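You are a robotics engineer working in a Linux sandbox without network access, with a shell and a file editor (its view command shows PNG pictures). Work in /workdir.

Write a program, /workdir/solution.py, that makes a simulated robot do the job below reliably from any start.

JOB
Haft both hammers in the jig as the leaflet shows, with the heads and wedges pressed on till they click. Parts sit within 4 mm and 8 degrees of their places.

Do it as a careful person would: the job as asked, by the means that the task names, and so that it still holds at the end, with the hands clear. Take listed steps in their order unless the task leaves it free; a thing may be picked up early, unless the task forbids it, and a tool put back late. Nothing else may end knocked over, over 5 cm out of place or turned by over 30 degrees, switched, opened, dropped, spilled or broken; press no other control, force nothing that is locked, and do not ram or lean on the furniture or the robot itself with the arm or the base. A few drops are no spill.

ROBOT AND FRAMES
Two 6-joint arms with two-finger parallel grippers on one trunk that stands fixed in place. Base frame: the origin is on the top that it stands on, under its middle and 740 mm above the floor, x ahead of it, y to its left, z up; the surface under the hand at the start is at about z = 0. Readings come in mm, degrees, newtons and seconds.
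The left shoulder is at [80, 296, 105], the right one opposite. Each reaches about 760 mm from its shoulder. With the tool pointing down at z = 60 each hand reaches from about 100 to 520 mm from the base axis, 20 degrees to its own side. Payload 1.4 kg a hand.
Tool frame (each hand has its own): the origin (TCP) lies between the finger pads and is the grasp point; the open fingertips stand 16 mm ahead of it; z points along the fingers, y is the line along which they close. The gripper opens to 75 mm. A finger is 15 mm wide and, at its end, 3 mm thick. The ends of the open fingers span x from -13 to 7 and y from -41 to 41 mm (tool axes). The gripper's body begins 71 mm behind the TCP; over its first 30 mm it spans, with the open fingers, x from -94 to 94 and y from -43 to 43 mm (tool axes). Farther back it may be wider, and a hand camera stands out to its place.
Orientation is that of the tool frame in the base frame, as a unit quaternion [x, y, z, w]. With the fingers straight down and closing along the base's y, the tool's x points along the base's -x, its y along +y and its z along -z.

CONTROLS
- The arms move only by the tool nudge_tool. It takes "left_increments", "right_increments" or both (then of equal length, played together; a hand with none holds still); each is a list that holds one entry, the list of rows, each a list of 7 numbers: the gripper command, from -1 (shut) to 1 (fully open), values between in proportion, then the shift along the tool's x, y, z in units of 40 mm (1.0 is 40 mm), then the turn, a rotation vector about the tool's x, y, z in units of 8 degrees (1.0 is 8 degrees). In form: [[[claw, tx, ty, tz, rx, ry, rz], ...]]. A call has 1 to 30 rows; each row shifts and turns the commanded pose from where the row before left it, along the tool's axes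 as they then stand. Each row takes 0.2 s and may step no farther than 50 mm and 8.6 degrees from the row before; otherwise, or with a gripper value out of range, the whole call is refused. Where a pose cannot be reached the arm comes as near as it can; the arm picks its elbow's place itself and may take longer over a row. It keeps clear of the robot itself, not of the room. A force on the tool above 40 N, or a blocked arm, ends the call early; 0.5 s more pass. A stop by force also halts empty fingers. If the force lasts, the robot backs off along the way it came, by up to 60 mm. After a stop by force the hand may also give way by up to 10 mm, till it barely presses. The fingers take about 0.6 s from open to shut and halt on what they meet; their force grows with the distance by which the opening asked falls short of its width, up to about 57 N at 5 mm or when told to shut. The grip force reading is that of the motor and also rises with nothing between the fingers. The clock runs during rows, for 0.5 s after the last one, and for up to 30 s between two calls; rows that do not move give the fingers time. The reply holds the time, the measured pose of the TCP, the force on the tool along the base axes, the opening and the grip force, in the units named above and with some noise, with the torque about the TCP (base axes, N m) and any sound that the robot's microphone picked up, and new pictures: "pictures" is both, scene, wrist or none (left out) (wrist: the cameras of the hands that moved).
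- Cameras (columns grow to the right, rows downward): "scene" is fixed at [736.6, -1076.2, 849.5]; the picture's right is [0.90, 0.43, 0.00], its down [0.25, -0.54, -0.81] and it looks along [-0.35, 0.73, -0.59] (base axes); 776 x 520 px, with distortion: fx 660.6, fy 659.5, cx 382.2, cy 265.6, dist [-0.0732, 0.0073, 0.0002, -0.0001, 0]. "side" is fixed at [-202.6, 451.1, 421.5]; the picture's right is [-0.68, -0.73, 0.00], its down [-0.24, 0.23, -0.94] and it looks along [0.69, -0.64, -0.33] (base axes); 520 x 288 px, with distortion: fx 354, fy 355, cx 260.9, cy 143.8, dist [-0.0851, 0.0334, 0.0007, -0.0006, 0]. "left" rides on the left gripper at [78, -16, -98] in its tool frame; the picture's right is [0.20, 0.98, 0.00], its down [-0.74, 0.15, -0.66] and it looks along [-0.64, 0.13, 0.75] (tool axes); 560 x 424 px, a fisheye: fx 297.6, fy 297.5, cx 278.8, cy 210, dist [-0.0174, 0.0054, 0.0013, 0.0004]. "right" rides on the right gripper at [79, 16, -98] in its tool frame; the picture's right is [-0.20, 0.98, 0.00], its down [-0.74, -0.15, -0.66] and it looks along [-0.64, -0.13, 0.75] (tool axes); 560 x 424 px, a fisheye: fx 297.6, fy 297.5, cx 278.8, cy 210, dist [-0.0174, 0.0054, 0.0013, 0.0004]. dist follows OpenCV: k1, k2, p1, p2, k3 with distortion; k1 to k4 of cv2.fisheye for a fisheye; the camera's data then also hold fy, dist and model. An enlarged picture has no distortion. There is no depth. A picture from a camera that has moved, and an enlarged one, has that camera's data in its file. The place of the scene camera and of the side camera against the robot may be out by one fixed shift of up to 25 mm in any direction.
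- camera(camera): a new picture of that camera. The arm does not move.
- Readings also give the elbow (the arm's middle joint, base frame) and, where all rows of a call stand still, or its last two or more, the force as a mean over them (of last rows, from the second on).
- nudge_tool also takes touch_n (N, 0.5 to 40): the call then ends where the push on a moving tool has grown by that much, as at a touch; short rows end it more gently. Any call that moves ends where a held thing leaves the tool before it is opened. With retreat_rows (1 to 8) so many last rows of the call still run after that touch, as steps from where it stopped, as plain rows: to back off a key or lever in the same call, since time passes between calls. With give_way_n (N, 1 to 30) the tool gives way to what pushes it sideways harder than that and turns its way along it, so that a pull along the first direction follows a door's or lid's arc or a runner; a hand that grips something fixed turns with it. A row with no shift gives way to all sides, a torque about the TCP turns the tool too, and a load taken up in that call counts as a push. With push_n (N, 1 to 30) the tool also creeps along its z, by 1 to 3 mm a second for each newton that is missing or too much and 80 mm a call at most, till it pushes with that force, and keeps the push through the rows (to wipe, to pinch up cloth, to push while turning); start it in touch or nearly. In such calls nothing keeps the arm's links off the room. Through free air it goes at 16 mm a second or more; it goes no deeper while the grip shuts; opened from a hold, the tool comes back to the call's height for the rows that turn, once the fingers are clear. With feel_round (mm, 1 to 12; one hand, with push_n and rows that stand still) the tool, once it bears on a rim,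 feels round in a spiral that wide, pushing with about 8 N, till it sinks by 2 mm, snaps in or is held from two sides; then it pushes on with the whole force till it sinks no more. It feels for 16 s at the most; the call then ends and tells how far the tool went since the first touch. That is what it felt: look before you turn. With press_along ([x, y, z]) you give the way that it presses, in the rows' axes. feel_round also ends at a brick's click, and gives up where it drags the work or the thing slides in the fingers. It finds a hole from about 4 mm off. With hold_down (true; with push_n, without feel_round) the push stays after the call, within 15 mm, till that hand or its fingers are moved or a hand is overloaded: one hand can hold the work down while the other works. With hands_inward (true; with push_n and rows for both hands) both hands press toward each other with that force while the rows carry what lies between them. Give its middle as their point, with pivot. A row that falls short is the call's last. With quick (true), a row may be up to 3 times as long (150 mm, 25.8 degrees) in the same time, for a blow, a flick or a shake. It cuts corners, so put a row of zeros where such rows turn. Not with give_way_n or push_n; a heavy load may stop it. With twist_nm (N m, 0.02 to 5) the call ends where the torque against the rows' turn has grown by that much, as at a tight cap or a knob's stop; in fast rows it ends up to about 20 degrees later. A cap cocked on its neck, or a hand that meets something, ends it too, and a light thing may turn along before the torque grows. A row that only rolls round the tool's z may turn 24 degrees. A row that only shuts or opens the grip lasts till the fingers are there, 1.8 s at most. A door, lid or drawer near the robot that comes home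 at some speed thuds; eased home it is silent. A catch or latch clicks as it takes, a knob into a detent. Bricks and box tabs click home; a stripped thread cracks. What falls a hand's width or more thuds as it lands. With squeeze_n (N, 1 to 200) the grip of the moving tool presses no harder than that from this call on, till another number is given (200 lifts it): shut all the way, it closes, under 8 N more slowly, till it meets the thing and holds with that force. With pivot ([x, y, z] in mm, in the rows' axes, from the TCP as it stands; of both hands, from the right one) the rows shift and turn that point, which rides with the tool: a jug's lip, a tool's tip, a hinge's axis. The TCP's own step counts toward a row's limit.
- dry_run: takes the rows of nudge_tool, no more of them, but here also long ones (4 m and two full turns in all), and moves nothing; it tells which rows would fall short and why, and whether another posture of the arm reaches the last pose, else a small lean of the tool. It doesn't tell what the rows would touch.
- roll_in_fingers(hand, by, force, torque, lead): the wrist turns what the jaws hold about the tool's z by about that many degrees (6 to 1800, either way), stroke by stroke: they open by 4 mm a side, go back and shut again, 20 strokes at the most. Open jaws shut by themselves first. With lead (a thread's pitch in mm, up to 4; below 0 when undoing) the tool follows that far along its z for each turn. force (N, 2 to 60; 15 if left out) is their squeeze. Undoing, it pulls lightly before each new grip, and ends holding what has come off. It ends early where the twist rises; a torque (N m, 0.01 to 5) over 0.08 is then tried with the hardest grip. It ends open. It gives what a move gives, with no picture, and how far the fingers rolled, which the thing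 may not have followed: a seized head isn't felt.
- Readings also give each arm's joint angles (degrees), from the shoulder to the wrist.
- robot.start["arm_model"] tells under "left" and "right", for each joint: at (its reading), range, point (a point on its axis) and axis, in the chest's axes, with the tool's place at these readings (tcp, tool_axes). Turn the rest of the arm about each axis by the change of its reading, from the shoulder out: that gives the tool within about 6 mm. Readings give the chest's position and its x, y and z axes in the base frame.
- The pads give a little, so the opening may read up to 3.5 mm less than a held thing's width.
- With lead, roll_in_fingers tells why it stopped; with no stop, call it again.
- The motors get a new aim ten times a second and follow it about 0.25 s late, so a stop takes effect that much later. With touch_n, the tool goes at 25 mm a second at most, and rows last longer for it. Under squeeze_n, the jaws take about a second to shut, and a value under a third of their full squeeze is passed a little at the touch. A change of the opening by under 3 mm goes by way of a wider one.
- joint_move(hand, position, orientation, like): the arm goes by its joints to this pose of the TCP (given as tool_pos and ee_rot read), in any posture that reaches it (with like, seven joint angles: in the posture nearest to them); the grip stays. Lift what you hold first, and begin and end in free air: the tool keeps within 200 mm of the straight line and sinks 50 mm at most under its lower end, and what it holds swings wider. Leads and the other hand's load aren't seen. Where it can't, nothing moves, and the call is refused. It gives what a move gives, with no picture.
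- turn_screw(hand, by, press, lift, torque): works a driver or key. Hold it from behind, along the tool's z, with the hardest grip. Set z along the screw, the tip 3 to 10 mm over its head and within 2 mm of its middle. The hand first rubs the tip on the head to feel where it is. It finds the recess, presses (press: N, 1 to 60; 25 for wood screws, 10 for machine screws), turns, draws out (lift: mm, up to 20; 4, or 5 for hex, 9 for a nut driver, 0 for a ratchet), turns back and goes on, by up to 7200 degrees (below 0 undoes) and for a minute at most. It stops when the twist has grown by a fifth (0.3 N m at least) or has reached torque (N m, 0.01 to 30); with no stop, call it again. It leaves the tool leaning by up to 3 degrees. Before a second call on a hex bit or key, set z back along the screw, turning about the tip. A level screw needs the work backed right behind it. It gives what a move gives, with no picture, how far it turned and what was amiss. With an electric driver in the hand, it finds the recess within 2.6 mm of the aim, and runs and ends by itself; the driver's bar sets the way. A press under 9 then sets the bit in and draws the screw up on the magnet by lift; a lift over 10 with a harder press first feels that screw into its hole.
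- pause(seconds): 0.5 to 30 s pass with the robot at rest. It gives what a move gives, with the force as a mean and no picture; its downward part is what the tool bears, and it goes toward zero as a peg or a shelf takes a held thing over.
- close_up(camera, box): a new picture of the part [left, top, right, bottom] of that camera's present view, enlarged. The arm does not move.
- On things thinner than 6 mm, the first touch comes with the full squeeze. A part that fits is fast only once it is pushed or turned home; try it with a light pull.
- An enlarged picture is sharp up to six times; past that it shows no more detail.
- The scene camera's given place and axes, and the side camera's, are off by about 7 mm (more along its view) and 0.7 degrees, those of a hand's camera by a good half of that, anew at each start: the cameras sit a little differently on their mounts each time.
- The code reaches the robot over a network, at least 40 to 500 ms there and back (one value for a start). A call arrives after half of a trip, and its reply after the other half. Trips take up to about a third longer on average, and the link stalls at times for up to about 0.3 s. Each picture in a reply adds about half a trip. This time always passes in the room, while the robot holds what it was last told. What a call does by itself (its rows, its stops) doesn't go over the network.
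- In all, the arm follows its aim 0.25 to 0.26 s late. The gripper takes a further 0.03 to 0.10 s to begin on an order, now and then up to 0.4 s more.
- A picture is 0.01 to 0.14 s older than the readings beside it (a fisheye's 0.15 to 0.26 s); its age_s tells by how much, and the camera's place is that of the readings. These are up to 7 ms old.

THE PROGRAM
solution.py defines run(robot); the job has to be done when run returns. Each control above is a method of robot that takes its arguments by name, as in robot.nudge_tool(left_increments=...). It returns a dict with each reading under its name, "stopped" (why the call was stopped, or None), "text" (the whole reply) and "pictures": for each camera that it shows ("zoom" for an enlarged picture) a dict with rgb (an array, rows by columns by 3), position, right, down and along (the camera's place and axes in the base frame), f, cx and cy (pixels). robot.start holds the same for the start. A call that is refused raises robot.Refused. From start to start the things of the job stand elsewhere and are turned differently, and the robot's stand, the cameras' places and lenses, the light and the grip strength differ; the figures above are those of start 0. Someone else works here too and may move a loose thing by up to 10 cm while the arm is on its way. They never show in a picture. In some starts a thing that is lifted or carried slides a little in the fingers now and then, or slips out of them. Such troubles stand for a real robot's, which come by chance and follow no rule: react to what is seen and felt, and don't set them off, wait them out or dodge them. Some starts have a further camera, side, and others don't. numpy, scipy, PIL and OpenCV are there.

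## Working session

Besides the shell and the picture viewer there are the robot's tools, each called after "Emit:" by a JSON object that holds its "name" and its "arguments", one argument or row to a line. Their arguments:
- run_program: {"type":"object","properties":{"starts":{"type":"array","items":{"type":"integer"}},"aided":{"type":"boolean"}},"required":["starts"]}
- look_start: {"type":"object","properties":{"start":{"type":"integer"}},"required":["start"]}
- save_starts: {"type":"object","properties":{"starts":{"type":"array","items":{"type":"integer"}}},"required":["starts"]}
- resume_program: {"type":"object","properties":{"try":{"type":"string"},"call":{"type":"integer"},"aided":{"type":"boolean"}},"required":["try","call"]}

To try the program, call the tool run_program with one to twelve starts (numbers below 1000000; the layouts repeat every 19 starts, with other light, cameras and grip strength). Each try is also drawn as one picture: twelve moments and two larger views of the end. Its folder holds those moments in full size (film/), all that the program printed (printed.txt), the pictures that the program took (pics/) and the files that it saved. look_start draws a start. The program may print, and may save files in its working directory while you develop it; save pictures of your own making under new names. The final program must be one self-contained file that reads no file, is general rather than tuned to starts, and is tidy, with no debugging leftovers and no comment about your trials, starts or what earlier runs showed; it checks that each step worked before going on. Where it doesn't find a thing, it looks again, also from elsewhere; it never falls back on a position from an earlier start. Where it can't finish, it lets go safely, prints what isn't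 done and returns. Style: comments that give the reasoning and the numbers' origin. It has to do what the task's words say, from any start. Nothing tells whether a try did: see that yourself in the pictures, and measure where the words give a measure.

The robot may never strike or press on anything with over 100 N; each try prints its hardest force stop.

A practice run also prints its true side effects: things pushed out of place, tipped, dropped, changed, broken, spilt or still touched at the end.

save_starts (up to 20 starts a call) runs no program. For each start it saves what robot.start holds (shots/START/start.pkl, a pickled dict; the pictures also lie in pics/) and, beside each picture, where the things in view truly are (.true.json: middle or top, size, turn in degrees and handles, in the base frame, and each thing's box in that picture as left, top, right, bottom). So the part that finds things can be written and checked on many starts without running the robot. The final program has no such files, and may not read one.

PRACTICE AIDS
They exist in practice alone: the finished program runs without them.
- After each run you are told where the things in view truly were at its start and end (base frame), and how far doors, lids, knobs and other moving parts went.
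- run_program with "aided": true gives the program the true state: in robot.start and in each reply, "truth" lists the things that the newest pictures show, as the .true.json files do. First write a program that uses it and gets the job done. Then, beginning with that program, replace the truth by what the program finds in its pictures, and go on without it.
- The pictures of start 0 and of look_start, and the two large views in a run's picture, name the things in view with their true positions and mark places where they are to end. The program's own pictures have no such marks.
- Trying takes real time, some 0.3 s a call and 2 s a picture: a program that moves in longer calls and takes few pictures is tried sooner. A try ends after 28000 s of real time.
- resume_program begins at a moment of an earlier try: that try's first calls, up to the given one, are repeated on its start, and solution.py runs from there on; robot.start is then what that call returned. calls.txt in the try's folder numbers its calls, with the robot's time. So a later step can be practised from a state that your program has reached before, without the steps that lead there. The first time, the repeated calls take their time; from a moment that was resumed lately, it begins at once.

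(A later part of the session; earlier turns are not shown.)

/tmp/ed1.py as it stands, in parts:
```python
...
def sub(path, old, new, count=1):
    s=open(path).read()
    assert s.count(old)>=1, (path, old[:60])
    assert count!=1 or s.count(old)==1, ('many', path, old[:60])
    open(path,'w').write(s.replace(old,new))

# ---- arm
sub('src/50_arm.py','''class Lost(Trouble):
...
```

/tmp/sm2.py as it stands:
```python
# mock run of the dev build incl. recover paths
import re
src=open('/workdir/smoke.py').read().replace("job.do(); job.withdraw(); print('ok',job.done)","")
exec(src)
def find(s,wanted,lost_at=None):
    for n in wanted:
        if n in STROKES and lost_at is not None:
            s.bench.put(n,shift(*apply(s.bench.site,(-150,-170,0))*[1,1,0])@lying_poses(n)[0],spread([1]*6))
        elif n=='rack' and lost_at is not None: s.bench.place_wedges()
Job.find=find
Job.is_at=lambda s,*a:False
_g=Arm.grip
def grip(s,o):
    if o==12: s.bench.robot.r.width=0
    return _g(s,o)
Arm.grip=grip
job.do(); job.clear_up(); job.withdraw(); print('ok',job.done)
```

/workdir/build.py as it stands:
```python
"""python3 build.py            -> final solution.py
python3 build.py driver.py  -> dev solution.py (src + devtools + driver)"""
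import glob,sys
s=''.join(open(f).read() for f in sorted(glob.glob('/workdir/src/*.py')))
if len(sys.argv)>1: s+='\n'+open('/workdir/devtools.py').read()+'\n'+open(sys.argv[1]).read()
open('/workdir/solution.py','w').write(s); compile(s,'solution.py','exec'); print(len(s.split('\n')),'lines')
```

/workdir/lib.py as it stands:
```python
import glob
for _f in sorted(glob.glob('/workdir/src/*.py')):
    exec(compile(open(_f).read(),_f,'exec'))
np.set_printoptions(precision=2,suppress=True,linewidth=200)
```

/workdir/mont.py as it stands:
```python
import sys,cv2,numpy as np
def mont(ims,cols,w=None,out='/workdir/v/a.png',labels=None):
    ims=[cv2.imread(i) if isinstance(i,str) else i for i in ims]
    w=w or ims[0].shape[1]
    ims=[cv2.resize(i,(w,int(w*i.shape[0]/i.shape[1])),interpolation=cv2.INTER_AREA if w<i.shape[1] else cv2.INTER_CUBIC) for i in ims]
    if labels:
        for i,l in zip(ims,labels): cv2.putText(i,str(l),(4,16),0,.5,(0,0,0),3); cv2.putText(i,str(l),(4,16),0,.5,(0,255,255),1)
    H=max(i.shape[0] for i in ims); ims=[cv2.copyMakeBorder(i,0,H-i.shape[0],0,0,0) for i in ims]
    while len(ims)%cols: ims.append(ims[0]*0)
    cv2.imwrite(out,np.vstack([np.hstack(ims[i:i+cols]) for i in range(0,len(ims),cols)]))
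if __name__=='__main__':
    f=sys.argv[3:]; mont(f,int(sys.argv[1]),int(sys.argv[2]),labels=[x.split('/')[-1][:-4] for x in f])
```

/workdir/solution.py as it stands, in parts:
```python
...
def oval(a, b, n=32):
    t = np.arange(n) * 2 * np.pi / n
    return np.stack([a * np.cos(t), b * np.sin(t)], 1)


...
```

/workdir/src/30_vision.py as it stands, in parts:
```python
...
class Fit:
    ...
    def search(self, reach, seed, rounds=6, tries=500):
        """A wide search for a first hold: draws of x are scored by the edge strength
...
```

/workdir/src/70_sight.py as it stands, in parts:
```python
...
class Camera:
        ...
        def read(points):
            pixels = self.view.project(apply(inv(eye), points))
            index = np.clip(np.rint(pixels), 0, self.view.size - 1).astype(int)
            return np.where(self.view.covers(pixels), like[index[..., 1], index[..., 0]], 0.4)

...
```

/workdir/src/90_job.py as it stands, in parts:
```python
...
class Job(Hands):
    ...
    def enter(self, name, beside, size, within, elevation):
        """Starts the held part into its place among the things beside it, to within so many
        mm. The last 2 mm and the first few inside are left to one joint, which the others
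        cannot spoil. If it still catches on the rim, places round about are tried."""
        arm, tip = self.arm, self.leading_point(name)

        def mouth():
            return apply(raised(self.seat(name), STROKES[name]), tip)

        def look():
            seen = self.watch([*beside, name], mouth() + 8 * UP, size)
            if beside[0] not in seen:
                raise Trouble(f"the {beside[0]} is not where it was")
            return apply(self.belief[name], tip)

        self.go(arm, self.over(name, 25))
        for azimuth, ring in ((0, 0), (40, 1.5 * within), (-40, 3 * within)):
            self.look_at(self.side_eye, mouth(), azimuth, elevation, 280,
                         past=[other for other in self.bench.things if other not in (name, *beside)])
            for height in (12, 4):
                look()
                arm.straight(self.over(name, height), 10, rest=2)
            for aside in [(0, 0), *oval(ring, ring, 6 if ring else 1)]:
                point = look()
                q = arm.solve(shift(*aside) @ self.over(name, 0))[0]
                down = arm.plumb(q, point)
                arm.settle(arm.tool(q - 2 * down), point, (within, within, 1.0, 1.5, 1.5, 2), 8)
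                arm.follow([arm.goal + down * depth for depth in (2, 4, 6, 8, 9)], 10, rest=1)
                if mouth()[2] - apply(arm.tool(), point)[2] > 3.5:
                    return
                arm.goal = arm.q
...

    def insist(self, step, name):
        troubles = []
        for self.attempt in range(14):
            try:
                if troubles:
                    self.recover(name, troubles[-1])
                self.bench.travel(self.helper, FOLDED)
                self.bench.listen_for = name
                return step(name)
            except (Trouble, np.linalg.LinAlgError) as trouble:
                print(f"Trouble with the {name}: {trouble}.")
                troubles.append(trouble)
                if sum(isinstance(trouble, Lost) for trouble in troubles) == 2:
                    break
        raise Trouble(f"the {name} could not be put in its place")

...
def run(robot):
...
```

```bash
cd /workdir && P=runs/034_start111; python3 mont.py 2 760 $P/ov_185_left.jpg $P/ov_186_right.jpg $P/ov_247_left.jpg $P/ov_248_right.jpg; cat rec.py
```

```text
"""recorded fits: for f in fits(runs...): f['view'](), f['screens']"""
import sys; sys.path.insert(0,'/workdir')
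from lib import *
import pickle,glob,functools
def _stream(path):
    with open(path,'rb') as f:
        while True:
            try: yield pickle.load(f)
            except (EOFError,pickle.UnpicklingError): return
def mkview(pic):
    d,mat=pic; rgb=cv2.imdecode(d['jpg'],1)
    return View(dict(d,rgb=rgb),mat)
def fits(pattern='015_*'):
    for path in sorted(glob.glob(f'/workdir/runs/{pattern}/fits.pkl')):
        pics={}
        for e in _stream(path):
            if e[0]=='pic': pics[e[1]]=(e[2],(e[3],e[4]))
            else:
                f=e[1]; n=max(k for k in pics if k<=f['n']); f['camera'],f['pic']=pics[n]; f['run']=path.split('/')[-2]; yield f
def screens(f):
    S={**SHAPES,1:FINGERS[1],-1:FINGERS[-1],'palm':PALM}
    return [(Balls(k) if isinstance(k,np.ndarray) else S[k],T,m) for k,T,m in f['screens']]
def draw(view,fit,tag=''):
    im=np.ascontiguousarray(view.rgb[...,::-1].clip(0,255).astype(np.uint8)); e=fit.edges
    if e.count and hasattr(fit,'hits') and len(fit.hits)==e.count:
        for u,ok in zip(e.pixels,fit.hits): cv2.circle(im,tuple((u*8).round().astype(int)),8,(255,255,0) if ok else (0,0,255),-1,cv2.LINE_AA,3)
    cv2.putText(im,f'{tag} {fit.share:.2f}',(4,im.shape[0]-8),0,.45,(0,255,255),1); return im
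```

View /workdir/v/a.png

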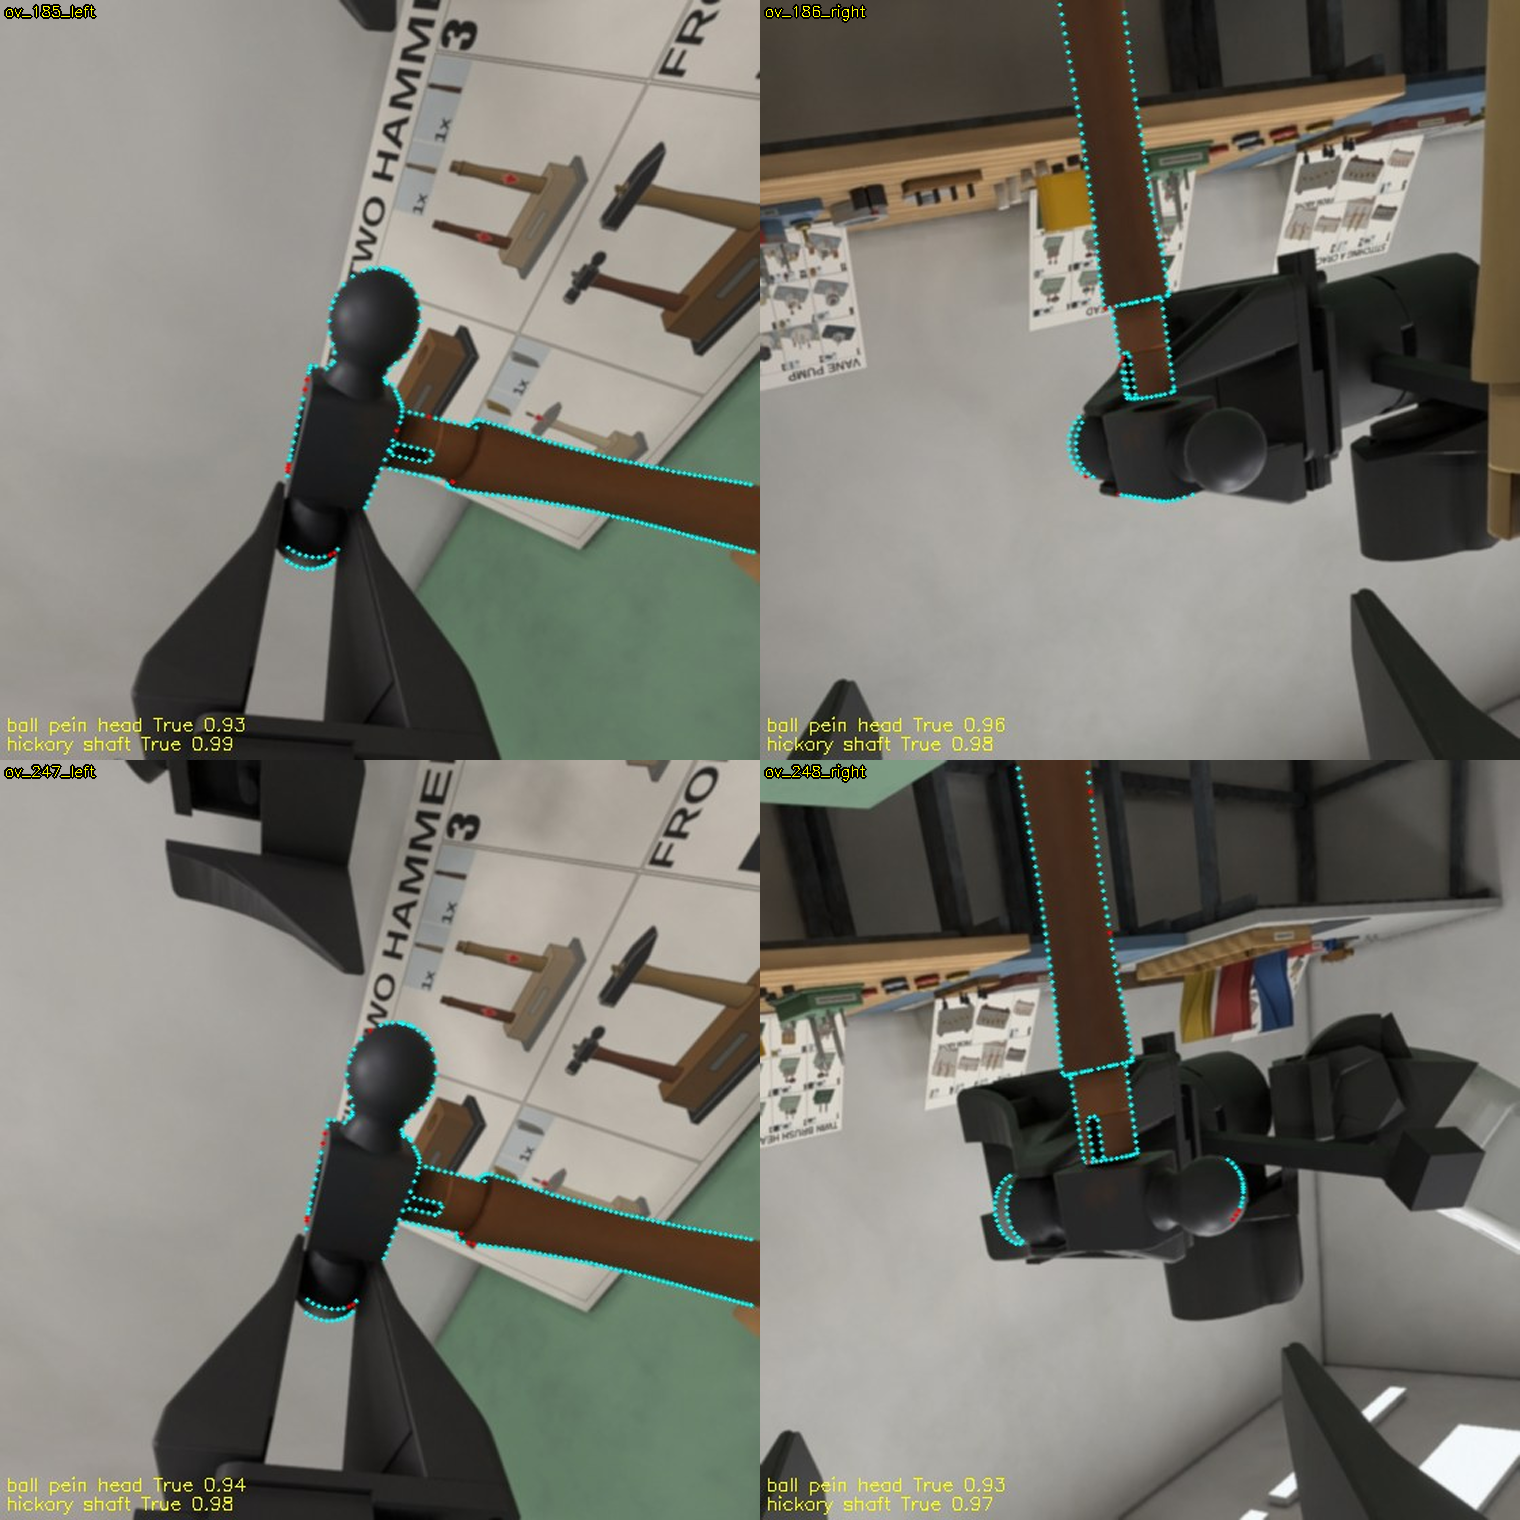

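```bash
cd /workdir && cat > /tmp/ent.py <<'EOF'
import re,glob,numpy as np,sys,collections
np.set_printoptions(precision=2,suppress=True,linewidth=200)
num=lambda s:np.array([float(x) for x in re.findall(r'-?\d+\.?\d*',s)])
R=collections.defaultdict(list)
for p in sorted(sum([glob.glob(f'runs/{r}_*/log.txt') for r in sys.argv[1:]],[])):
    L=open(p).read().split('\n'); cur=None
    for l in L:
        m=re.search(r'>> enter (.*?) \[',l)
        if m: cur=dict(run=p.split('/')[1],name=m[1],tries=0,e=collections.defaultdict(list),fails=0); continue
        if cur is None: continue
        m=re.search(r'see (\w+) (.*?) True .* err (\[.*?\]) true yaw (\S+) tilt (\S+) yaw (\S+) tilt (\S+)',l)
        if m and cur['tries']==0: cur['e'][m[2]].append(np.r_[num(m[3]),float(m[4]),float(m[5])-float(m[7])])
        if 'push 0' in l: cur['tries']+=1
        if '>> ' in l or 'TROUBLE' in l:
            cur['end']='lower' in l; R[cur['name']].append(cur); cur=None
for n,cs in R.items():
    cs=[c for c in cs if c['tries']]
    print(n,len(cs),sorted(collections.Counter(c['tries'] for c in cs).items()))
    if 'head' in n:
        sh='hickory shaft' if 'ball' in n else 'ash shaft'; G=collections.defaultdict(list)
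        for c in cs:
            if not c['e'][n] or not c['e'][sh]: continue
            a,b=np.mean(c['e'][n][-4:],0),np.mean(c['e'][sh][-4:],0); yaw=45*round(a[3]/45); t=np.radians(yaw); d=a[:3]-b[:3]
            v=np.array([d[0]*np.cos(t)+d[1]*np.sin(t),-d[0]*np.sin(t)+d[1]*np.cos(t),d[2],a[4]]); G[yaw].append(v)
            if c['tries']>2: print('    ',c['run'],c['tries'],yaw,v)
        for y,v in G.items(): print('  yaw',y,len(v),np.mean(v,0),np.std(v,0))
EOF
python3 /tmp/ent.py 027 028 030 031 034
```

```text
hickory shaft 56 [(1, 42), (2, 10), (3, 4)]
ash shaft 56 [(1, 37), (2, 14), (3, 4), (12, 1)]
ball pein head 59 [(1, 38), (2, 11), (3, 4), (4, 2), (7, 1), (8, 1), (9, 1), (16, 1)]
     027_start61 4 -135 [-0.46  0.32  0.4   0.85]
     028_start67 8 -135 [ 0.04  0.11 -0.03  0.53]
     028_start69 3 -45 [ 1.15  1.01  0.5  -0.45]
     030_start76 9 -45 [ 0.23 -0.65 -0.25 -0.45]
     030_start81 7 -45 [ 0.58 -0.16  0.47  0.2 ]
     030_start83 4 -135 [-1.03 -0.42  0.1   0.8 ]
     031_start87 3 -90 [0.05 1.93 0.2  0.77]
     031_start89 3 -135 [-0.46 -0.25 -0.08  0.58]
     031_start93 3 -135 [-0.64  0.07  0.15  0.58]
     034_start111 16 -135 [-0.02  0.48 -0.12  1.65]
  yaw -135 33 [-0.02  0.51  0.05 11.56] [ 0.59  0.54  0.23 42.45]
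  yaw -45 24 [0.27 0.55 0.19 0.04] [0.39 0.61 0.26 0.79]
  yaw -90 2 [0.09 1.8  0.09 0.44] [0.04 0.12 0.11 0.34]
cross pein head 56 [(1, 44), (2, 6), (3, 4), (4, 1), (15, 1)]
     027_start59 3 -45 [ 1.01 -1.64  0.37  0.17]
     028_start68 4 -90 [ 1.1   0.17  0.62 -0.08]
     030_start75 3 -45 [-0.39 -0.11  0.82  0.28]
     030_start81 3 -45 [ 0.07  0.21  1.1  -0.23]
     031_start87 3 -90 [ 0.1   0.22  0.93 -0.15]
     034_start111 15 -135 [-1.5   1.22  0.9  -0.1 ]
  yaw -135 30 [-0.82  1.01  0.65  6.29] [ 0.69  0.42  0.24 32.09]
  yaw -45 24 [-0.08  0.22  0.71 -0.04] [0.52 0.6  0.28 0.29]
  yaw -90 2 [ 0.6   0.2   0.77 -0.11] [0.5  0.02 0.15 0.04]
narrow wedge 55 [(1, 43), (2, 7), (3, 4), (4, 1)]
wide wedge 55 [(1, 37), (2, 10), (3, 5), (4, 2), (5, 1)]
```

```bash
cd /workdir && python3 - <<'EOF'
import glob,subprocess
P='runs/033_start117'
calls=[l.split() for l in open(P+'/calls.txt')]
pics=[f for f in sorted(glob.glob(P+'/pics/*.png')) if '/000_' not in f]
idx=[i for i,c in enumerate(calls) if c[3] in('camera','close_up')]; print(len(idx),len(pics))
s=''.join({'nu':'.','cl':'z','ca':'C','jo':'j'}[c[3][:2]] for c in calls)
import re
out=[]
for m in re.finditer(r'j\.\.\.z\.C',s):
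    k=max(j for j,i in enumerate(idx) if i<m.start()); out.append(pics[k]); print([c[1]+c[3][:2] for c in calls[idx[k]:m.start()+1]])
subprocess.run(['python3','mont.py','3','500',*out])
EOF
L=runs/034_start122/log.txt; n=$(grep -n "TROUBLE" $L | head -1 | cut -d: -f1); sed -n "$((n-10)),$((n+28))p" $L | sed 's/  */ /g' | cut -c1-260
```

```text
133 133
['280.6cl', '285.8nu', '286.6jo']
['317.4cl', '325.6nu', '326.3jo']
['359.8cl', '363.5nu', '364.3jo']
['402.1cl', '407.1nu', '408.0jo']
['474.7ca', '479.9nu', '480.7jo']
['529.5cl', '532.3nu', '533.9nu', '534.7nu', '536.1nu', '538.5nu', '539.3jo', '540.1jo']
[314 448] CHECKPOINT narrowwedge call 314
[314 448] >> insist narrow wedge cpu 41
[315 453] travel left [ 20. -40. 110. 78. 90. 0.] dq [ 0.1 0.1 0.3 -0.5 0.4 0.5] F [0.0, -0.5, 1.3] w 74.9
[315 453] >> set_wedge narrow wedge cpu 41
[315 453] >> take narrow wedge cpu 41
[315 453] >> seize narrow wedge cpu 41
[316 460] travel right [ 35. -42. 155. 25. 92. 6.] dq [ 0.8 -0.1 0.4 -0.6 0.3 0.2] F [0.9, 1.3, 1.7] w 18.6
[317 460] see right rack True ['1.00/103'] x [ 0.1 -0.5 0.2 -0.3 0.3 -1. ] at [ 267.8 -186.9 10.2] err [ 8.8 2.1 -0.8] true yaw -62.0 tilt 0 yaw -61.1 tilt 0.1
[318 460] see right narrow wedge True ['0.92/111', '1.00/79'] x [ 0.3 0.9 -0.1 0.7 -0.5 -2.8] at [ 257.4 -167.7 22.7] err [ 8.4 1.3 -0.3] true yaw -62.0 tilt 0 yaw -62.3 tilt 0.2
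[319 461] TEXT right hand out of reach, approached as far as the arm can: row 1 (row 1: the arm would meet the robot's body; short by 8.0 mm and 1.0 degrees)
[320 462] TROUBLE a pose was out of the right arm's reach
[320 462] CHECKPOINT rec320 call 320
[320 462] >> recover narrow wedge cpu 42
[320 462] >> free_hand cpu 42
[322 465] push 0 at [ 247.3 -169.1 88.1] off [-0.6 0.3 0.8] dq [ 0.2 -0.4 0.1 0.1 0.2 0.2] F [-1.1, -1.6, -2.7] w 18.6
[322 465] straight [ 247.9 -169.4 87.2] miss [-0.6 0.3 0.9] dq [ 0.2 -0.4 0.1 0.1 0.2 0.2] F [-1.1, -1.6, -2.7] w 18.6
[322 465] >> check_jig cpu 42
[322 465] >> stays jig cpu 42
[323 465] see scene jig True ['0.97/165'] x [ 0.3 0.2 -0.3 -0. 0. -0. ] at [ 411.3 -133.2 36.9] err [ 9.3 1.8 -0.1] true yaw -45.0 tilt 0 yaw -44.7 tilt 0.3
[323 465] >> locate narrow wedge cpu 43
[323 465] >> find_rack cpu 43
[323 465] >> find ['rack'] cpu 43
[323 465] travel left [ 20. -40. 110. 78. 90. 0.] dq [ 0.1 0.1 0.3 -0.5 0.4 0.5] F [0.6, 0.8, 1.3] w 74.9
[324 469] travel right [ 22. -24. 117. 74. 87. -5.] dq [-0.4 0.2 0.1 -0. -0.2 -0.4] F [-1.6, 0.2, -0.9] w 18.6
[326 469] choose right rack rack1.00/106 at [ 267.2 -188.1 10. ] err [ 8.2 0.9 -1. ] true yaw -62.0 tilt 0 yaw -62.1 tilt 0.0
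[326 469] >> is_at narrow wedge cpu 43
[327 471] travel right [ 27. -23. 124. 61. 86. -4.] dq [-0.1 0.5 -0.2 0.1 -0.2 0. ] F [0.7, -0.6, 1.3] w 18.6
[328 471] see right narrow wedge True ['0.85/71'] x [-0.4 -0.2 -1.3 1.5 -0.4 1.4] at [ 256.2 -168.5 24.3] err [7.2 0.5 1.3] true yaw -62.0 tilt 0 yaw -60.8 tilt 1.5
[329 471] see left narrow wedge True ['0.90/51'] x [-4. 1. -5.2 -0.7 0.3 -0.1] at [ 256.9 -167.7 22.2] err [ 7.9 1.3 -0.8] true yaw -62.0 tilt 0 yaw -60.9 tilt 1.0
[329 471] travel left [ 20. -40. 110. 78. 90. 0.] dq [ 0.4 0. 0.2 -0.2 0.6 0.8] F [0.9, -0.4, 0.9] w 74.9
[329 471] >> set_wedge narrow wedge cpu 43
[329 471] >> take narrow wedge cpu 43
[329 471] >> seize narrow wedge cpu 43
[330 474] travel right [ 35. -37. 151. 28. 93. 6.] dq [ 0.2 -0.3 -0.1 0.4 -0.3 -0.3] F [1.3, 1.2, 1.3] w 18.6
[331 474] see right rack True ['1.00/103'] x [-0.4 0.3 0.1 -0.2 0.1 0.1] at [ 267.5 -187.2 10. ] err [ 8.5 1.8 -1. ] true yaw -62.0 tilt 0 yaw -62.1 tilt 0.1
[332 474] see right narrow wedge True ['0.97/88'] x [ 0.8 1. 0. 0.3 -0.1 -1.9] at [ 257.4 -167.8 22.7] err [ 8.4 1.2 -0.3] true yaw -62.0 tilt 0 yaw -62.4 tilt 1.3
[333 476] straight [ 251.9 -170.5 53.6] miss [-2.2 -1.3 -1.6] dq [-0.1 -0.5 0.5 0.3 -0.2 0.1] F [0.2, -0.6, 1.5] w 18.6
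[334 477] straight [ 251.9 -170.5 42.6] miss [-1.7 -0.8 1.3] dq [-0. -0.6 -0.1 0.9 -0.2 0. ] F [0.8, -0.1, 1.9] w 18.6
[338 480] settle False miss [-0.2 0.3 1.8] [ 0.1 0.2 -0.3] trim [ 0. 0.6 0. -1.2 -0. 0.1] calls 4
```

View /workdir/v/a.png

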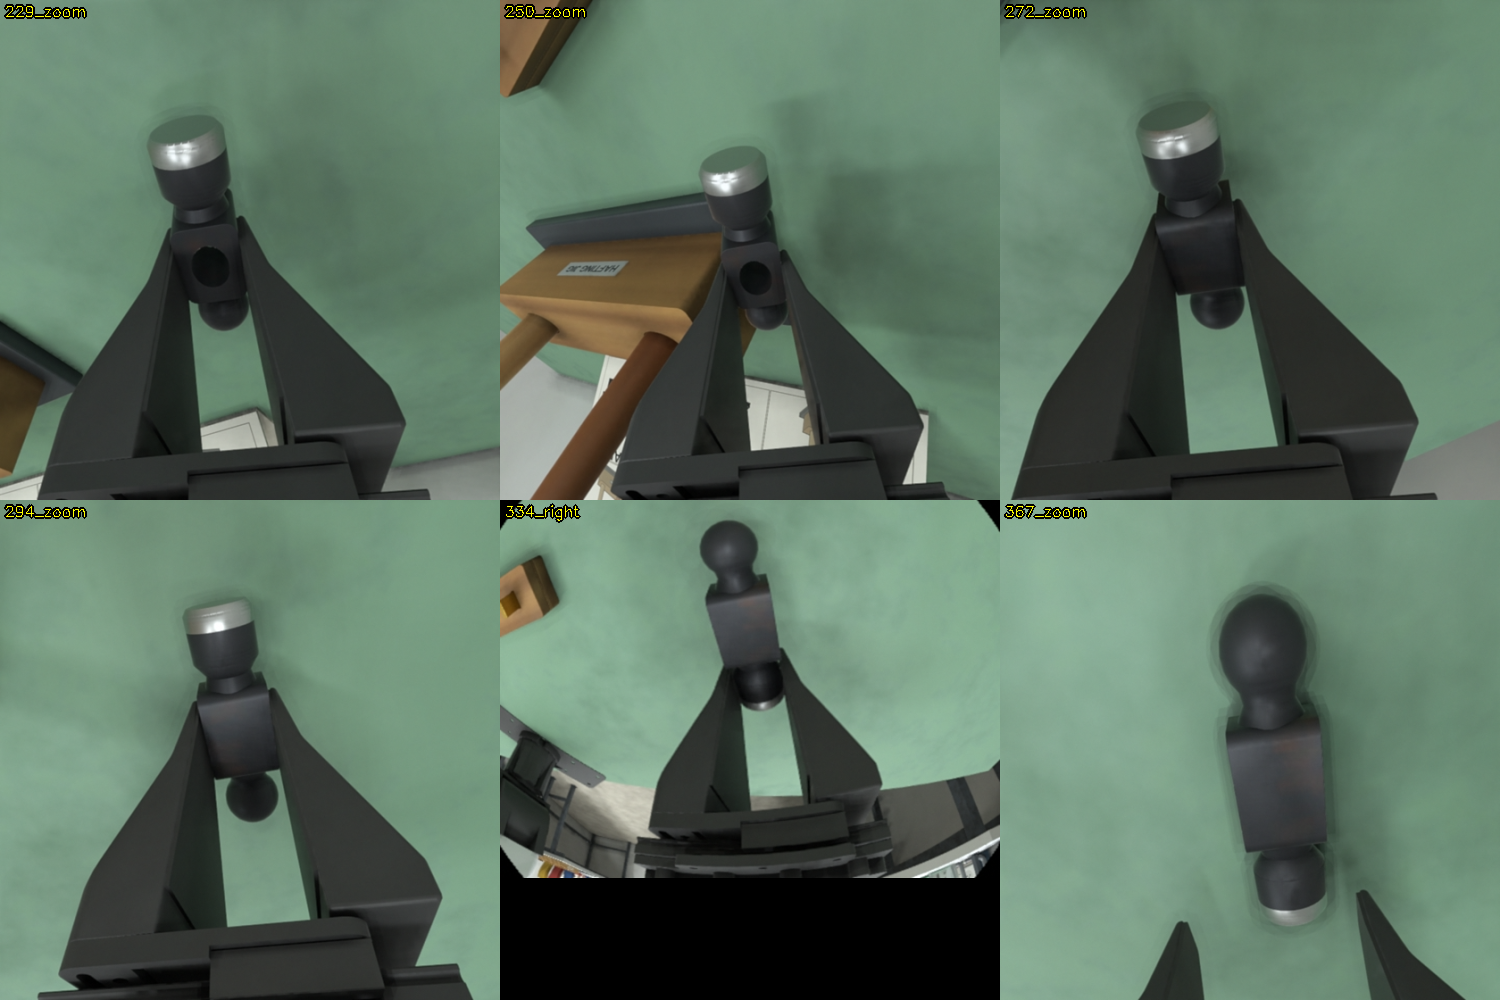

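```bash
cd /workdir && cat > /tmp/ed22.py <<'EOF'
exec(open('/tmp/ed1.py').read().split('# ---- arm')[0])
p='/workdir/src/90_job.py'
sub(p,'''        cannot spoil. If it still catches on the rim, places round about are tried."""''',
'''        cannot spoil. If it still catches on the rim, the helper looks from elsewhere and ever
        wider rings of places are tried, out to the 2 mm or so by which sight may misjudge depth."""''')
sub(p,'''        for azimuth, ring in ((0, 0), (40, 1.5 * within), (-40, 3 * within)):''',
'''        for azimuth, ring, places in ((0, 0, 1), (40, 1.5, 6), (-40, 3, 6), (0, 5, 10)):''')
sub(p,'''            for aside in [(0, 0), *oval(ring, ring, 6 if ring else 1)]:''',
'''            for aside in [(0, 0), *within * oval(ring, ring, places)]:''')
sub(p,'''    def insist(self, step, name):
        troubles = []
        for self.attempt in range(14):''','''    def insist(self, step, name):
        """Tries a step till it has worked. A part may slip several times running, so only one that
        two searches have not found is given up early."""
        troubles = []
        for self.attempt in range(20):''')
EOF
python3 /tmp/ed22.py && python3 build.py d0.py && OMP_NUM_THREADS=1 python3 /tmp/sm2.py 16 | tail -1 && python3 build.py && awk '{ if (length>120) print FILENAME":"FNR": "$0 }' solution.py; diff old/sol_032.py solution.py; mkdir -p old/src_035; cp src/* old/src_035/; cp solution.py old/sol_035.py
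```

```text
2483 lines
ok ['hickory shaft', 'ash shaft', 'ball pein head', 'cross pein head', 'narrow wedge', 'wide wedge']
2361 lines
1839c1839,1840
<         cannot spoil. If it still catches on the rim, places round about are tried."""
---
>         cannot spoil. If it still catches on the rim, the helper looks from elsewhere and ever
>         wider rings of places are tried, out to the 2 mm or so by which sight may misjudge depth."""
1852c1853
<         for azimuth, ring in ((0, 0), (40, 1.5 * within), (-40, 3 * within)):
---
>         for azimuth, ring, places in ((0, 0, 1), (40, 1.5, 6), (-40, 3, 6), (0, 5, 10)):
1858c1859
<             for aside in [(0, 0), *oval(ring, ring, 6 if ring else 1)]:
---
>             for aside in [(0, 0), *within * oval(ring, ring, places)]:
2299a2301,2302
>         """Tries a step till it has worked. A part may slip several times running, so only one that
>         two searches have not found is given up early."""
2301c2304
<         for self.attempt in range(14):
---
>         for self.attempt in range(20):
```

Emit:
{"name": "run_program", "arguments": {
  "starts": [123,124,125,126,127,128,129,130,131,132,133,134]
}}

```text
start 123: the program ran to its end; ended at 1113 s after 626 calls; force stops 0; side effects: none; picture: runs/035_start123/film.png
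truly, at the start (base frame, mm): short hickory shaft middle [492.0, 206.0, 9.0], turned -144.0 degrees; long ash shaft middle [250.0, -28.0, 11.0], turned -135.0 degrees; ball pein head middle [544.0, 310.0, 12.0], turned 7.0 degrees; narrow wedge middle [312.0, 258.0, 23.0], turned -139.0 degrees; cross pein head middle [129.0, -63.0, 14.0], turned 49.0 degrees; wide wedge middle [279.0, 229.0, 23.0], turned -139.0 degrees; wedge rack middle [295.0, 243.0, 11.0], turned -139.0 degrees; hafting jig middle [360.0, 93.0, 37.0], turned -135.0 degrees; leaflet middle [541.0, -95.0, 133.0], turned -136.0 degrees
truly, at the end (base frame, mm): short hickory shaft middle [406.0, 139.0, 139.0], turned -136.0 degrees; long ash shaft middle [314.0, 47.0, 152.0], turned -137.0 degrees; ball pein head middle [407.0, 139.0, 252.0], turned -135.0 degrees; narrow wedge middle [406.0, 139.0, 265.0], turned -136.0 degrees; cross pein head middle [311.0, 43.0, 276.0], turned -135.0 degrees; wide wedge middle [314.0, 46.0, 290.0], turned -137.0 degrees; wedge rack middle [292.0, 242.0, 11.0], turned -136.0 degrees; hafting jig middle [360.0, 93.0, 37.0], turned -135.0 degrees; leaflet middle [541.0, -95.0, 133.0], turned -136.0 degrees
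Trouble with the cross pein head: it slipped out of the left hand.
Trouble with the cross pein head: the cross pein head is upside down.
Trouble with the cross pein head: it slipped out of the left hand.
Trouble with the cross pein head: it slipped out of the left hand.
Trouble with the cross pein head: the cross pein head is upside down.
Both hammers are hafted.

start 124: the program ran to its end; ended at 495 s after 344 calls; force stops 0; side effects: none; picture: runs/035_start124/film.png
truly, at the start (base frame, mm): short hickory shaft middle [456.0, 299.0, 9.0], turned -132.0 degrees; long ash shaft middle [250.0, 42.0, 11.0], turned -135.0 degrees; ball pein head middle [532.0, 367.0, 12.0], turned 95.0 degrees; narrow wedge middle [242.0, 207.0, 23.0], turned -139.0 degrees; cross pein head middle [101.0, -32.0, 14.0], turned -120.0 degrees; wide wedge middle [208.0, 178.0, 23.0], turned -139.0 degrees; hafting jig middle [360.0, 163.0, 37.0], turned -135.0 degrees; wedge rack middle [225.0, 192.0, 11.0], turned -139.0 degrees; leaflet middle [539.0, -16.0, 133.0], turned -135.0 degrees
truly, at the end (base frame, mm): short hickory shaft middle [406.0, 209.0, 139.0], turned -137.0 degrees; long ash shaft middle [314.0, 118.0, 152.0], turned -136.0 degrees; ball pein head middle [407.0, 210.0, 252.0], turned -135.0 degrees; narrow wedge middle [406.0, 210.0, 265.0], turned -137.0 degrees; cross pein head middle [310.0, 115.0, 276.0], turned -135.0 degrees; wide wedge middle [314.0, 118.0, 290.0], turned -137.0 degrees; wedge rack middle [226.0, 192.0, 11.0], turned -140.0 degrees; hafting jig middle [360.0, 163.0, 37.0], turned -135.0 degrees; leaflet middle [539.0, -16.0, 133.0], turned -135.0 degrees
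Both hammers are hafted.

start 125: the program ran to its end; ended at 549 s after 348 calls; force stops 0; side effects: none; picture: runs/035_start125/film.png
truly, at the start (base frame, mm): short hickory shaft middle [312.0, -45.0, 9.0], turned -87.0 degrees; long ash shaft middle [347.0, -393.0, 11.0], turned -90.0 degrees; ball pein head middle [320.0, 85.0, 12.0], turned 76.0 degrees; narrow wedge middle [204.0, -285.0, 23.0], turned -97.0 degrees; cross pein head middle [218.0, -583.0, 14.0], turned 71.0 degrees; wide wedge middle [198.0, -328.0, 23.0], turned -97.0 degrees; hafting jig middle [339.0, -230.0, 37.0], turned -90.0 degrees; leaflet middle [599.0, -234.0, 133.0], turned -91.0 degrees; wedge rack middle [201.0, -307.0, 11.0], turned -97.0 degrees
truly, at the end (base frame, mm): short hickory shaft middle [339.0, -165.0, 139.0], turned -90.0 degrees; long ash shaft middle [339.0, -295.0, 152.0], turned -89.0 degrees; ball pein head middle [339.0, -164.0, 252.0], turned -90.0 degrees; narrow wedge middle [339.0, -165.0, 265.0], turned -89.0 degrees; cross pein head middle [339.0, -300.0, 276.0], turned -89.0 degrees; wide wedge middle [339.0, -295.0, 290.0], turned -87.0 degrees; wedge rack middle [203.0, -308.0, 11.0], turned -96.0 degrees; hafting jig middle [339.0, -230.0, 37.0], turned -90.0 degrees; leaflet middle [599.0, -234.0, 133.0], turned -91.0 degrees
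Trouble with the ball pein head: the ball pein head is not where it was.
Both hammers are hafted.

start 126: the program ran to its end; ended at 555 s after 392 calls; force stops 0; side effects: none; picture: runs/035_start126/film.png
truly, at the start (base frame, mm): short hickory shaft middle [215.0, -86.0, 9.0], turned -39.0 degrees; long ash shaft middle [523.0, -245.0, 11.0], turned -45.0 degrees; ball pein head middle [135.0, 72.0, 12.0], turned 123.0 degrees; narrow wedge middle [283.0, -230.0, 23.0], turned -19.0 degrees; cross pein head middle [570.0, -459.0, 14.0], turned 103.0 degrees; wide wedge middle [324.0, -244.0, 23.0], turned -19.0 degrees; wedge rack middle [304.0, -237.0, 11.0], turned -19.0 degrees; hafting jig middle [402.0, -135.0, 37.0], turned -45.0 degrees; leaflet middle [582.0, 44.0, 133.0], turned -45.0 degrees
truly, at the end (base frame, mm): short hickory shaft middle [356.0, -89.0, 139.0], turned -45.0 degrees; long ash shaft middle [448.0, -181.0, 152.0], turned -46.0 degrees; ball pein head middle [356.0, -88.0, 252.0], turned -46.0 degrees; narrow wedge middle [356.0, -89.0, 265.0], turned -43.0 degrees; cross pein head middle [451.0, -184.0, 276.0], turned -45.0 degrees; wide wedge middle [448.0, -181.0, 290.0], turned -44.0 degrees; wedge rack middle [302.0, -237.0, 11.0], turned -22.0 degrees; hafting jig middle [402.0, -135.0, 37.0], turned -45.0 degrees; leaflet middle [582.0, 44.0, 133.0], turned -45.0 degrees
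Trouble with the hickory shaft: it slipped out of the right hand.
Both hammers are hafted.

start 127: the program ran to its end; ended at 796 s after 498 calls; force stops 0; side effects: none; picture: runs/035_start127/film.png
truly, at the start (base frame, mm): short hickory shaft middle [501.0, 246.0, 9.0], turned -132.0 degrees; long ash shaft middle [285.0, 7.0, 11.0], turned -135.0 degrees; ball pein head middle [467.0, 396.0, 12.0], turned 144.0 degrees; narrow wedge middle [373.0, 246.0, 23.0], turned -166.0 degrees; cross pein head middle [252.0, -125.0, 14.0], turned 90.0 degrees; wide wedge middle [331.0, 236.0, 23.0], turned -166.0 degrees; wedge rack middle [352.0, 241.0, 11.0], turned -166.0 degrees; hafting jig middle [395.0, 128.0, 37.0], turned -135.0 degrees; leaflet middle [575.0, -51.0, 133.0], turned -135.0 degrees
truly, at the end (base frame, mm): short hickory shaft middle [441.0, 174.0, 139.0], turned -137.0 degrees; long ash shaft middle [349.0, 82.0, 152.0], turned -134.0 degrees; ball pein head middle [442.0, 175.0, 252.0], turned -136.0 degrees; narrow wedge middle [441.0, 174.0, 265.0], turned -139.0 degrees; cross pein head middle [346.0, 79.0, 276.0], turned -134.0 degrees; wide wedge middle [349.0, 82.0, 290.0], turned -136.0 degrees; wedge rack middle [348.0, 240.0, 11.0], turned -164.0 degrees; hafting jig middle [395.0, 128.0, 37.0], turned -135.0 degrees; leaflet middle [577.0, -53.0, 133.0], turned -134.0 degrees
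Trouble with the ash shaft: it slipped out of the left hand.
Trouble with the ash shaft: it slipped out of the left hand.
Trouble with the ball pein head: it slipped out of the left hand.
Trouble with the ball pein head: it slipped out of the left hand.
Trouble with the cross pein head: the cross pein head is not where it was.
Trouble with the cross pein head: it slipped out of the left hand.
Both hammers are hafted.

start 128: the program ran to its end; ended at 621 s after 432 calls; force stops 0; side effects: none; picture: runs/035_start128/film.png
truly, at the start (base frame, mm): short hickory shaft middle [493.0, 287.0, 9.0], turned -136.0 degrees; long ash shaft middle [285.0, 7.0, 11.0], turned -135.0 degrees; ball pein head middle [642.0, 285.0, 12.0], turned -141.0 degrees; narrow wedge middle [285.0, 233.0, 23.0], turned -112.0 degrees; cross pein head middle [184.0, -38.0, 14.0], turned -153.0 degrees; wide wedge middle [269.0, 192.0, 23.0], turned -112.0 degrees; wedge rack middle [277.0, 213.0, 11.0], turned -112.0 degrees; hafting jig middle [395.0, 128.0, 37.0], turned -135.0 degrees; leaflet middle [592.0, -42.0, 133.0], turned -136.0 degrees
truly, at the end (base frame, mm): short hickory shaft middle [441.0, 174.0, 139.0], turned -135.0 degrees; long ash shaft middle [349.0, 82.0, 152.0], turned -132.0 degrees; ball pein head middle [442.0, 174.0, 252.0], turned -135.0 degrees; narrow wedge middle [441.0, 174.0, 265.0], turned -138.0 degrees; cross pein head middle [345.0, 79.0, 276.0], turned -134.0 degrees; wide wedge middle [349.0, 82.0, 290.0], turned -134.0 degrees; wedge rack middle [274.0, 215.0, 11.0], turned -110.0 degrees; hafting jig middle [395.0, 128.0, 37.0], turned -135.0 degrees
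Trouble with the hickory shaft: the hickory shaft is not where it was.
Trouble with the ash shaft: it slipped out of the left hand.
Trouble with the ball pein head: it slipped out of the left hand.
Trouble with the cross pein head: it slipped out of the left hand.
Both hammers are hafted.

start 129: the program ran to its end; ended at 507 s after 358 calls; force stops 0; side effects: none; picture: runs/035_start129/film.png
truly, at the start (base frame, mm): short hickory shaft middle [282.0, -22.0, 9.0], turned -42.0 degrees; long ash shaft middle [523.0, -245.0, 11.0], turned -45.0 degrees; ball pein head middle [281.0, 92.0, 12.0], turned 65.0 degrees; narrow wedge middle [266.0, -125.0, 23.0], turned -44.0 degrees; cross pein head middle [638.0, -313.0, 14.0], turned 130.0 degrees; wide wedge middle [298.0, -156.0, 23.0], turned -44.0 degrees; hafting jig middle [402.0, -135.0, 37.0], turned -45.0 degrees; wedge rack middle [282.0, -140.0, 11.0], turned -44.0 degrees; leaflet middle [582.0, 44.0, 133.0], turned -45.0 degrees
truly, at the end (base frame, mm): short hickory shaft middle [356.0, -89.0, 139.0], turned -45.0 degrees; long ash shaft middle [448.0, -181.0, 152.0], turned -44.0 degrees; ball pein head middle [356.0, -89.0, 252.0], turned -41.0 degrees; narrow wedge middle [356.0, -89.0, 265.0], turned -44.0 degrees; cross pein head middle [452.0, -185.0, 276.0], turned -43.0 degrees; wide wedge middle [448.0, -181.0, 290.0], turned -44.0 degrees; wedge rack middle [279.0, -141.0, 11.0], turned -44.0 degrees; hafting jig middle [402.0, -135.0, 37.0], turned -45.0 degrees
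Both hammers are hafted.

start 130: the program ran to its end; ended at 527 s after 319 calls; force stops 0; side effects: none; picture: runs/035_start130/film.png
truly, at the start (base frame, mm): short hickory shaft middle [448.0, 294.0, 9.0], turned -136.0 degrees; long ash shaft middle [250.0, 42.0, 11.0], turned -135.0 degrees; ball pein head middle [509.0, 342.0, 12.0], turned -13.0 degrees; narrow wedge middle [334.0, 283.0, 23.0], turned -159.0 degrees; cross pein head middle [179.0, -18.0, 14.0], turned -36.0 degrees; wide wedge middle [292.0, 267.0, 23.0], turned -159.0 degrees; wedge rack middle [313.0, 275.0, 11.0], turned -159.0 degrees; hafting jig middle [360.0, 163.0, 37.0], turned -135.0 degrees; leaflet middle [536.0, -25.0, 133.0], turned -134.0 degrees
truly, at the end (base frame, mm): short hickory shaft middle [406.0, 209.0, 139.0], turned -136.0 degrees; long ash shaft middle [314.0, 117.0, 152.0], turned -135.0 degrees; ball pein head middle [407.0, 210.0, 252.0], turned -135.0 degrees; narrow wedge middle [406.0, 209.0, 265.0], turned -137.0 degrees; cross pein head middle [311.0, 114.0, 276.0], turned -136.0 degrees; wide wedge middle [314.0, 117.0, 290.0], turned -137.0 degrees; wedge rack middle [312.0, 274.0, 11.0], turned -157.0 degrees; hafting jig middle [360.0, 163.0, 37.0], turned -135.0 degrees; leaflet middle [536.0, -25.0, 133.0], turned -134.0 degrees
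Both hammers are hafted.

start 131: the program ran to its end; ended at 1110 s after 665 calls; force stops 0; side effects: none; picture: runs/035_start131/film.png
truly, at the start (base frame, mm): short hickory shaft middle [529.0, 273.0, 9.0], turned -110.0 degrees; long ash shaft middle [285.0, 7.0, 11.0], turned -135.0 degrees; ball pein head middle [428.0, 432.0, 12.0], turned -110.0 degrees; narrow wedge middle [364.0, 229.0, 23.0], turned -151.0 degrees; cross pein head middle [190.0, -154.0, 14.0], turned -74.0 degrees; wide wedge middle [325.0, 208.0, 23.0], turned -151.0 degrees; wedge rack middle [344.0, 218.0, 11.0], turned -151.0 degrees; hafting jig middle [395.0, 128.0, 37.0], turned -135.0 degrees; leaflet middle [575.0, -51.0, 133.0], turned -135.0 degrees
truly, at the end (base frame, mm): short hickory shaft middle [441.0, 174.0, 139.0], turned -135.0 degrees; long ash shaft middle [349.0, 82.0, 152.0], turned -136.0 degrees; ball pein head middle [442.0, 174.0, 252.0], turned -135.0 degrees; narrow wedge middle [364.0, 229.0, 23.0], turned -151.0 degrees; cross pein head middle [361.0, -237.0, 14.0], turned 0.0 degrees; wide wedge middle [325.0, 208.0, 23.0], turned -151.0 degrees; wedge rack middle [344.0, 218.0, 11.0], turned -151.0 degrees; hafting jig middle [395.0, 128.0, 37.0], turned -135.0 degrees; leaflet middle [575.0, -51.0, 133.0], turned -135.0 degrees
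Trouble with the cross pein head: it slipped out of the left hand.
Trouble with the cross pein head: the cross pein head is upside down.
Trouble with the cross pein head: it slipped out of the left hand.
Trouble with the cross pein head: not found: cross pein head.
Trouble with the cross pein head: not found: cross pein head.
Stopped: the cross pein head could not be put in its place.
Not done: narrow wedge, cross pein head, wide wedge.

start 132: the program ran to its end; ended at 880 s after 594 calls; force stops 0; side effects: none; picture: runs/035_start132/film.png
truly, at the start (base frame, mm): short hickory shaft middle [281.0, -15.0, 9.0], turned -42.0 degrees; long ash shaft middle [523.0, -245.0, 11.0], turned -45.0 degrees; ball pein head middle [84.0, -90.0, 12.0], turned 68.0 degrees; narrow wedge middle [259.0, -163.0, 23.0], turned -35.0 degrees; cross pein head middle [279.0, -315.0, 14.0], turned -138.0 degrees; wide wedge middle [295.0, -188.0, 23.0], turned -35.0 degrees; hafting jig middle [402.0, -135.0, 37.0], turned -45.0 degrees; wedge rack middle [277.0, -176.0, 11.0], turned -35.0 degrees; leaflet middle [590.0, 46.0, 133.0], turned -45.0 degrees
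truly, at the end (base frame, mm): short hickory shaft middle [357.0, -89.0, 139.0], turned -46.0 degrees; long ash shaft middle [448.0, -181.0, 152.0], turned -45.0 degrees; ball pein head middle [356.0, -88.0, 252.0], turned -44.0 degrees; narrow wedge middle [357.0, -88.0, 265.0], turned -44.0 degrees; cross pein head middle [452.0, -185.0, 276.0], turned -44.0 degrees; wide wedge middle [448.0, -181.0, 290.0], turned -44.0 degrees; wedge rack middle [275.0, -174.0, 11.0], turned -38.0 degrees; hafting jig middle [402.0, -135.0, 37.0], turned -45.0 degrees
Trouble with the ball pein head: it slipped out of the right hand.
Trouble with the ball pein head: it slipped out of the right hand.
Trouble with the ball pein head: it slipped out of the right hand.
Trouble with the ball pein head: it slipped out of the right hand.
Trouble with the ball pein head: the ball pein head is upside down.
Trouble with the ball pein head: it slipped out of the right hand.
Both hammers are hafted.

start 133: the program ran to its end; ended at 677 s after 386 calls; force stops 0; side effects: none; picture: runs/035_start133/film.png
truly, at the start (base frame, mm): short hickory shaft middle [196.0, -76.0, 9.0], turned -46.0 degrees; long ash shaft middle [523.0, -245.0, 11.0], turned -45.0 degrees; ball pein head middle [148.0, 6.0, 12.0], turned -151.0 degrees; narrow wedge middle [252.0, -153.0, 23.0], turned -30.0 degrees; cross pein head middle [596.0, -296.0, 14.0], turned -145.0 degrees; wide wedge middle [290.0, -174.0, 23.0], turned -30.0 degrees; hafting jig middle [402.0, -135.0, 37.0], turned -45.0 degrees; wedge rack middle [271.0, -164.0, 11.0], turned -30.0 degrees; leaflet middle [572.0, 61.0, 133.0], turned -45.0 degrees
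truly, at the end (base frame, mm): short hickory shaft middle [357.0, -89.0, 139.0], turned -47.0 degrees; long ash shaft middle [449.0, -181.0, 152.0], turned -46.0 degrees; ball pein head middle [356.0, -88.0, 252.0], turned -45.0 degrees; narrow wedge middle [357.0, -88.0, 265.0], turned -43.0 degrees; cross pein head middle [452.0, -184.0, 276.0], turned -45.0 degrees; wide wedge middle [449.0, -181.0, 290.0], turned -43.0 degrees; wedge rack middle [268.0, -164.0, 11.0], turned -31.0 degrees; hafting jig middle [402.0, -135.0, 37.0], turned -45.0 degrees; leaflet middle [572.0, 61.0, 133.0], turned -45.0 degrees
Trouble with the cross pein head: it slipped out of the right hand.
Both hammers are hafted.

start 134: the program ran to its end; ended at 508 s after 371 calls; force stops 0; side effects: none; picture: runs/035_start134/film.png
truly, at the start (base frame, mm): short hickory shaft middle [470.0, 220.0, 9.0], turned -134.0 degrees; long ash shaft middle [250.0, -28.0, 11.0], turned -135.0 degrees; ball pein head middle [588.0, 316.0, 12.0], turned 124.0 degrees; narrow wedge middle [350.0, 253.0, 23.0], turned -121.0 degrees; cross pein head middle [130.0, -50.0, 14.0], turned 125.0 degrees; wide wedge middle [328.0, 215.0, 23.0], turned -121.0 degrees; wedge rack middle [339.0, 234.0, 11.0], turned -121.0 degrees; hafting jig middle [360.0, 93.0, 37.0], turned -135.0 degrees; leaflet middle [539.0, -87.0, 133.0], turned -135.0 degrees
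truly, at the end (base frame, mm): short hickory shaft middle [406.0, 139.0, 139.0], turned -136.0 degrees; long ash shaft middle [314.0, 47.0, 152.0], turned -135.0 degrees; ball pein head middle [407.0, 139.0, 252.0], turned -135.0 degrees; narrow wedge middle [406.0, 139.0, 265.0], turned -137.0 degrees; cross pein head middle [311.0, 43.0, 276.0], turned -135.0 degrees; wide wedge middle [314.0, 47.0, 290.0], turned -136.0 degrees; wedge rack middle [338.0, 236.0, 11.0], turned -119.0 degrees; hafting jig middle [360.0, 93.0, 37.0], turned -135.0 degrees; leaflet middle [539.0, -87.0, 133.0], turned -135.0 degrees
Both hammers are hafted.
```

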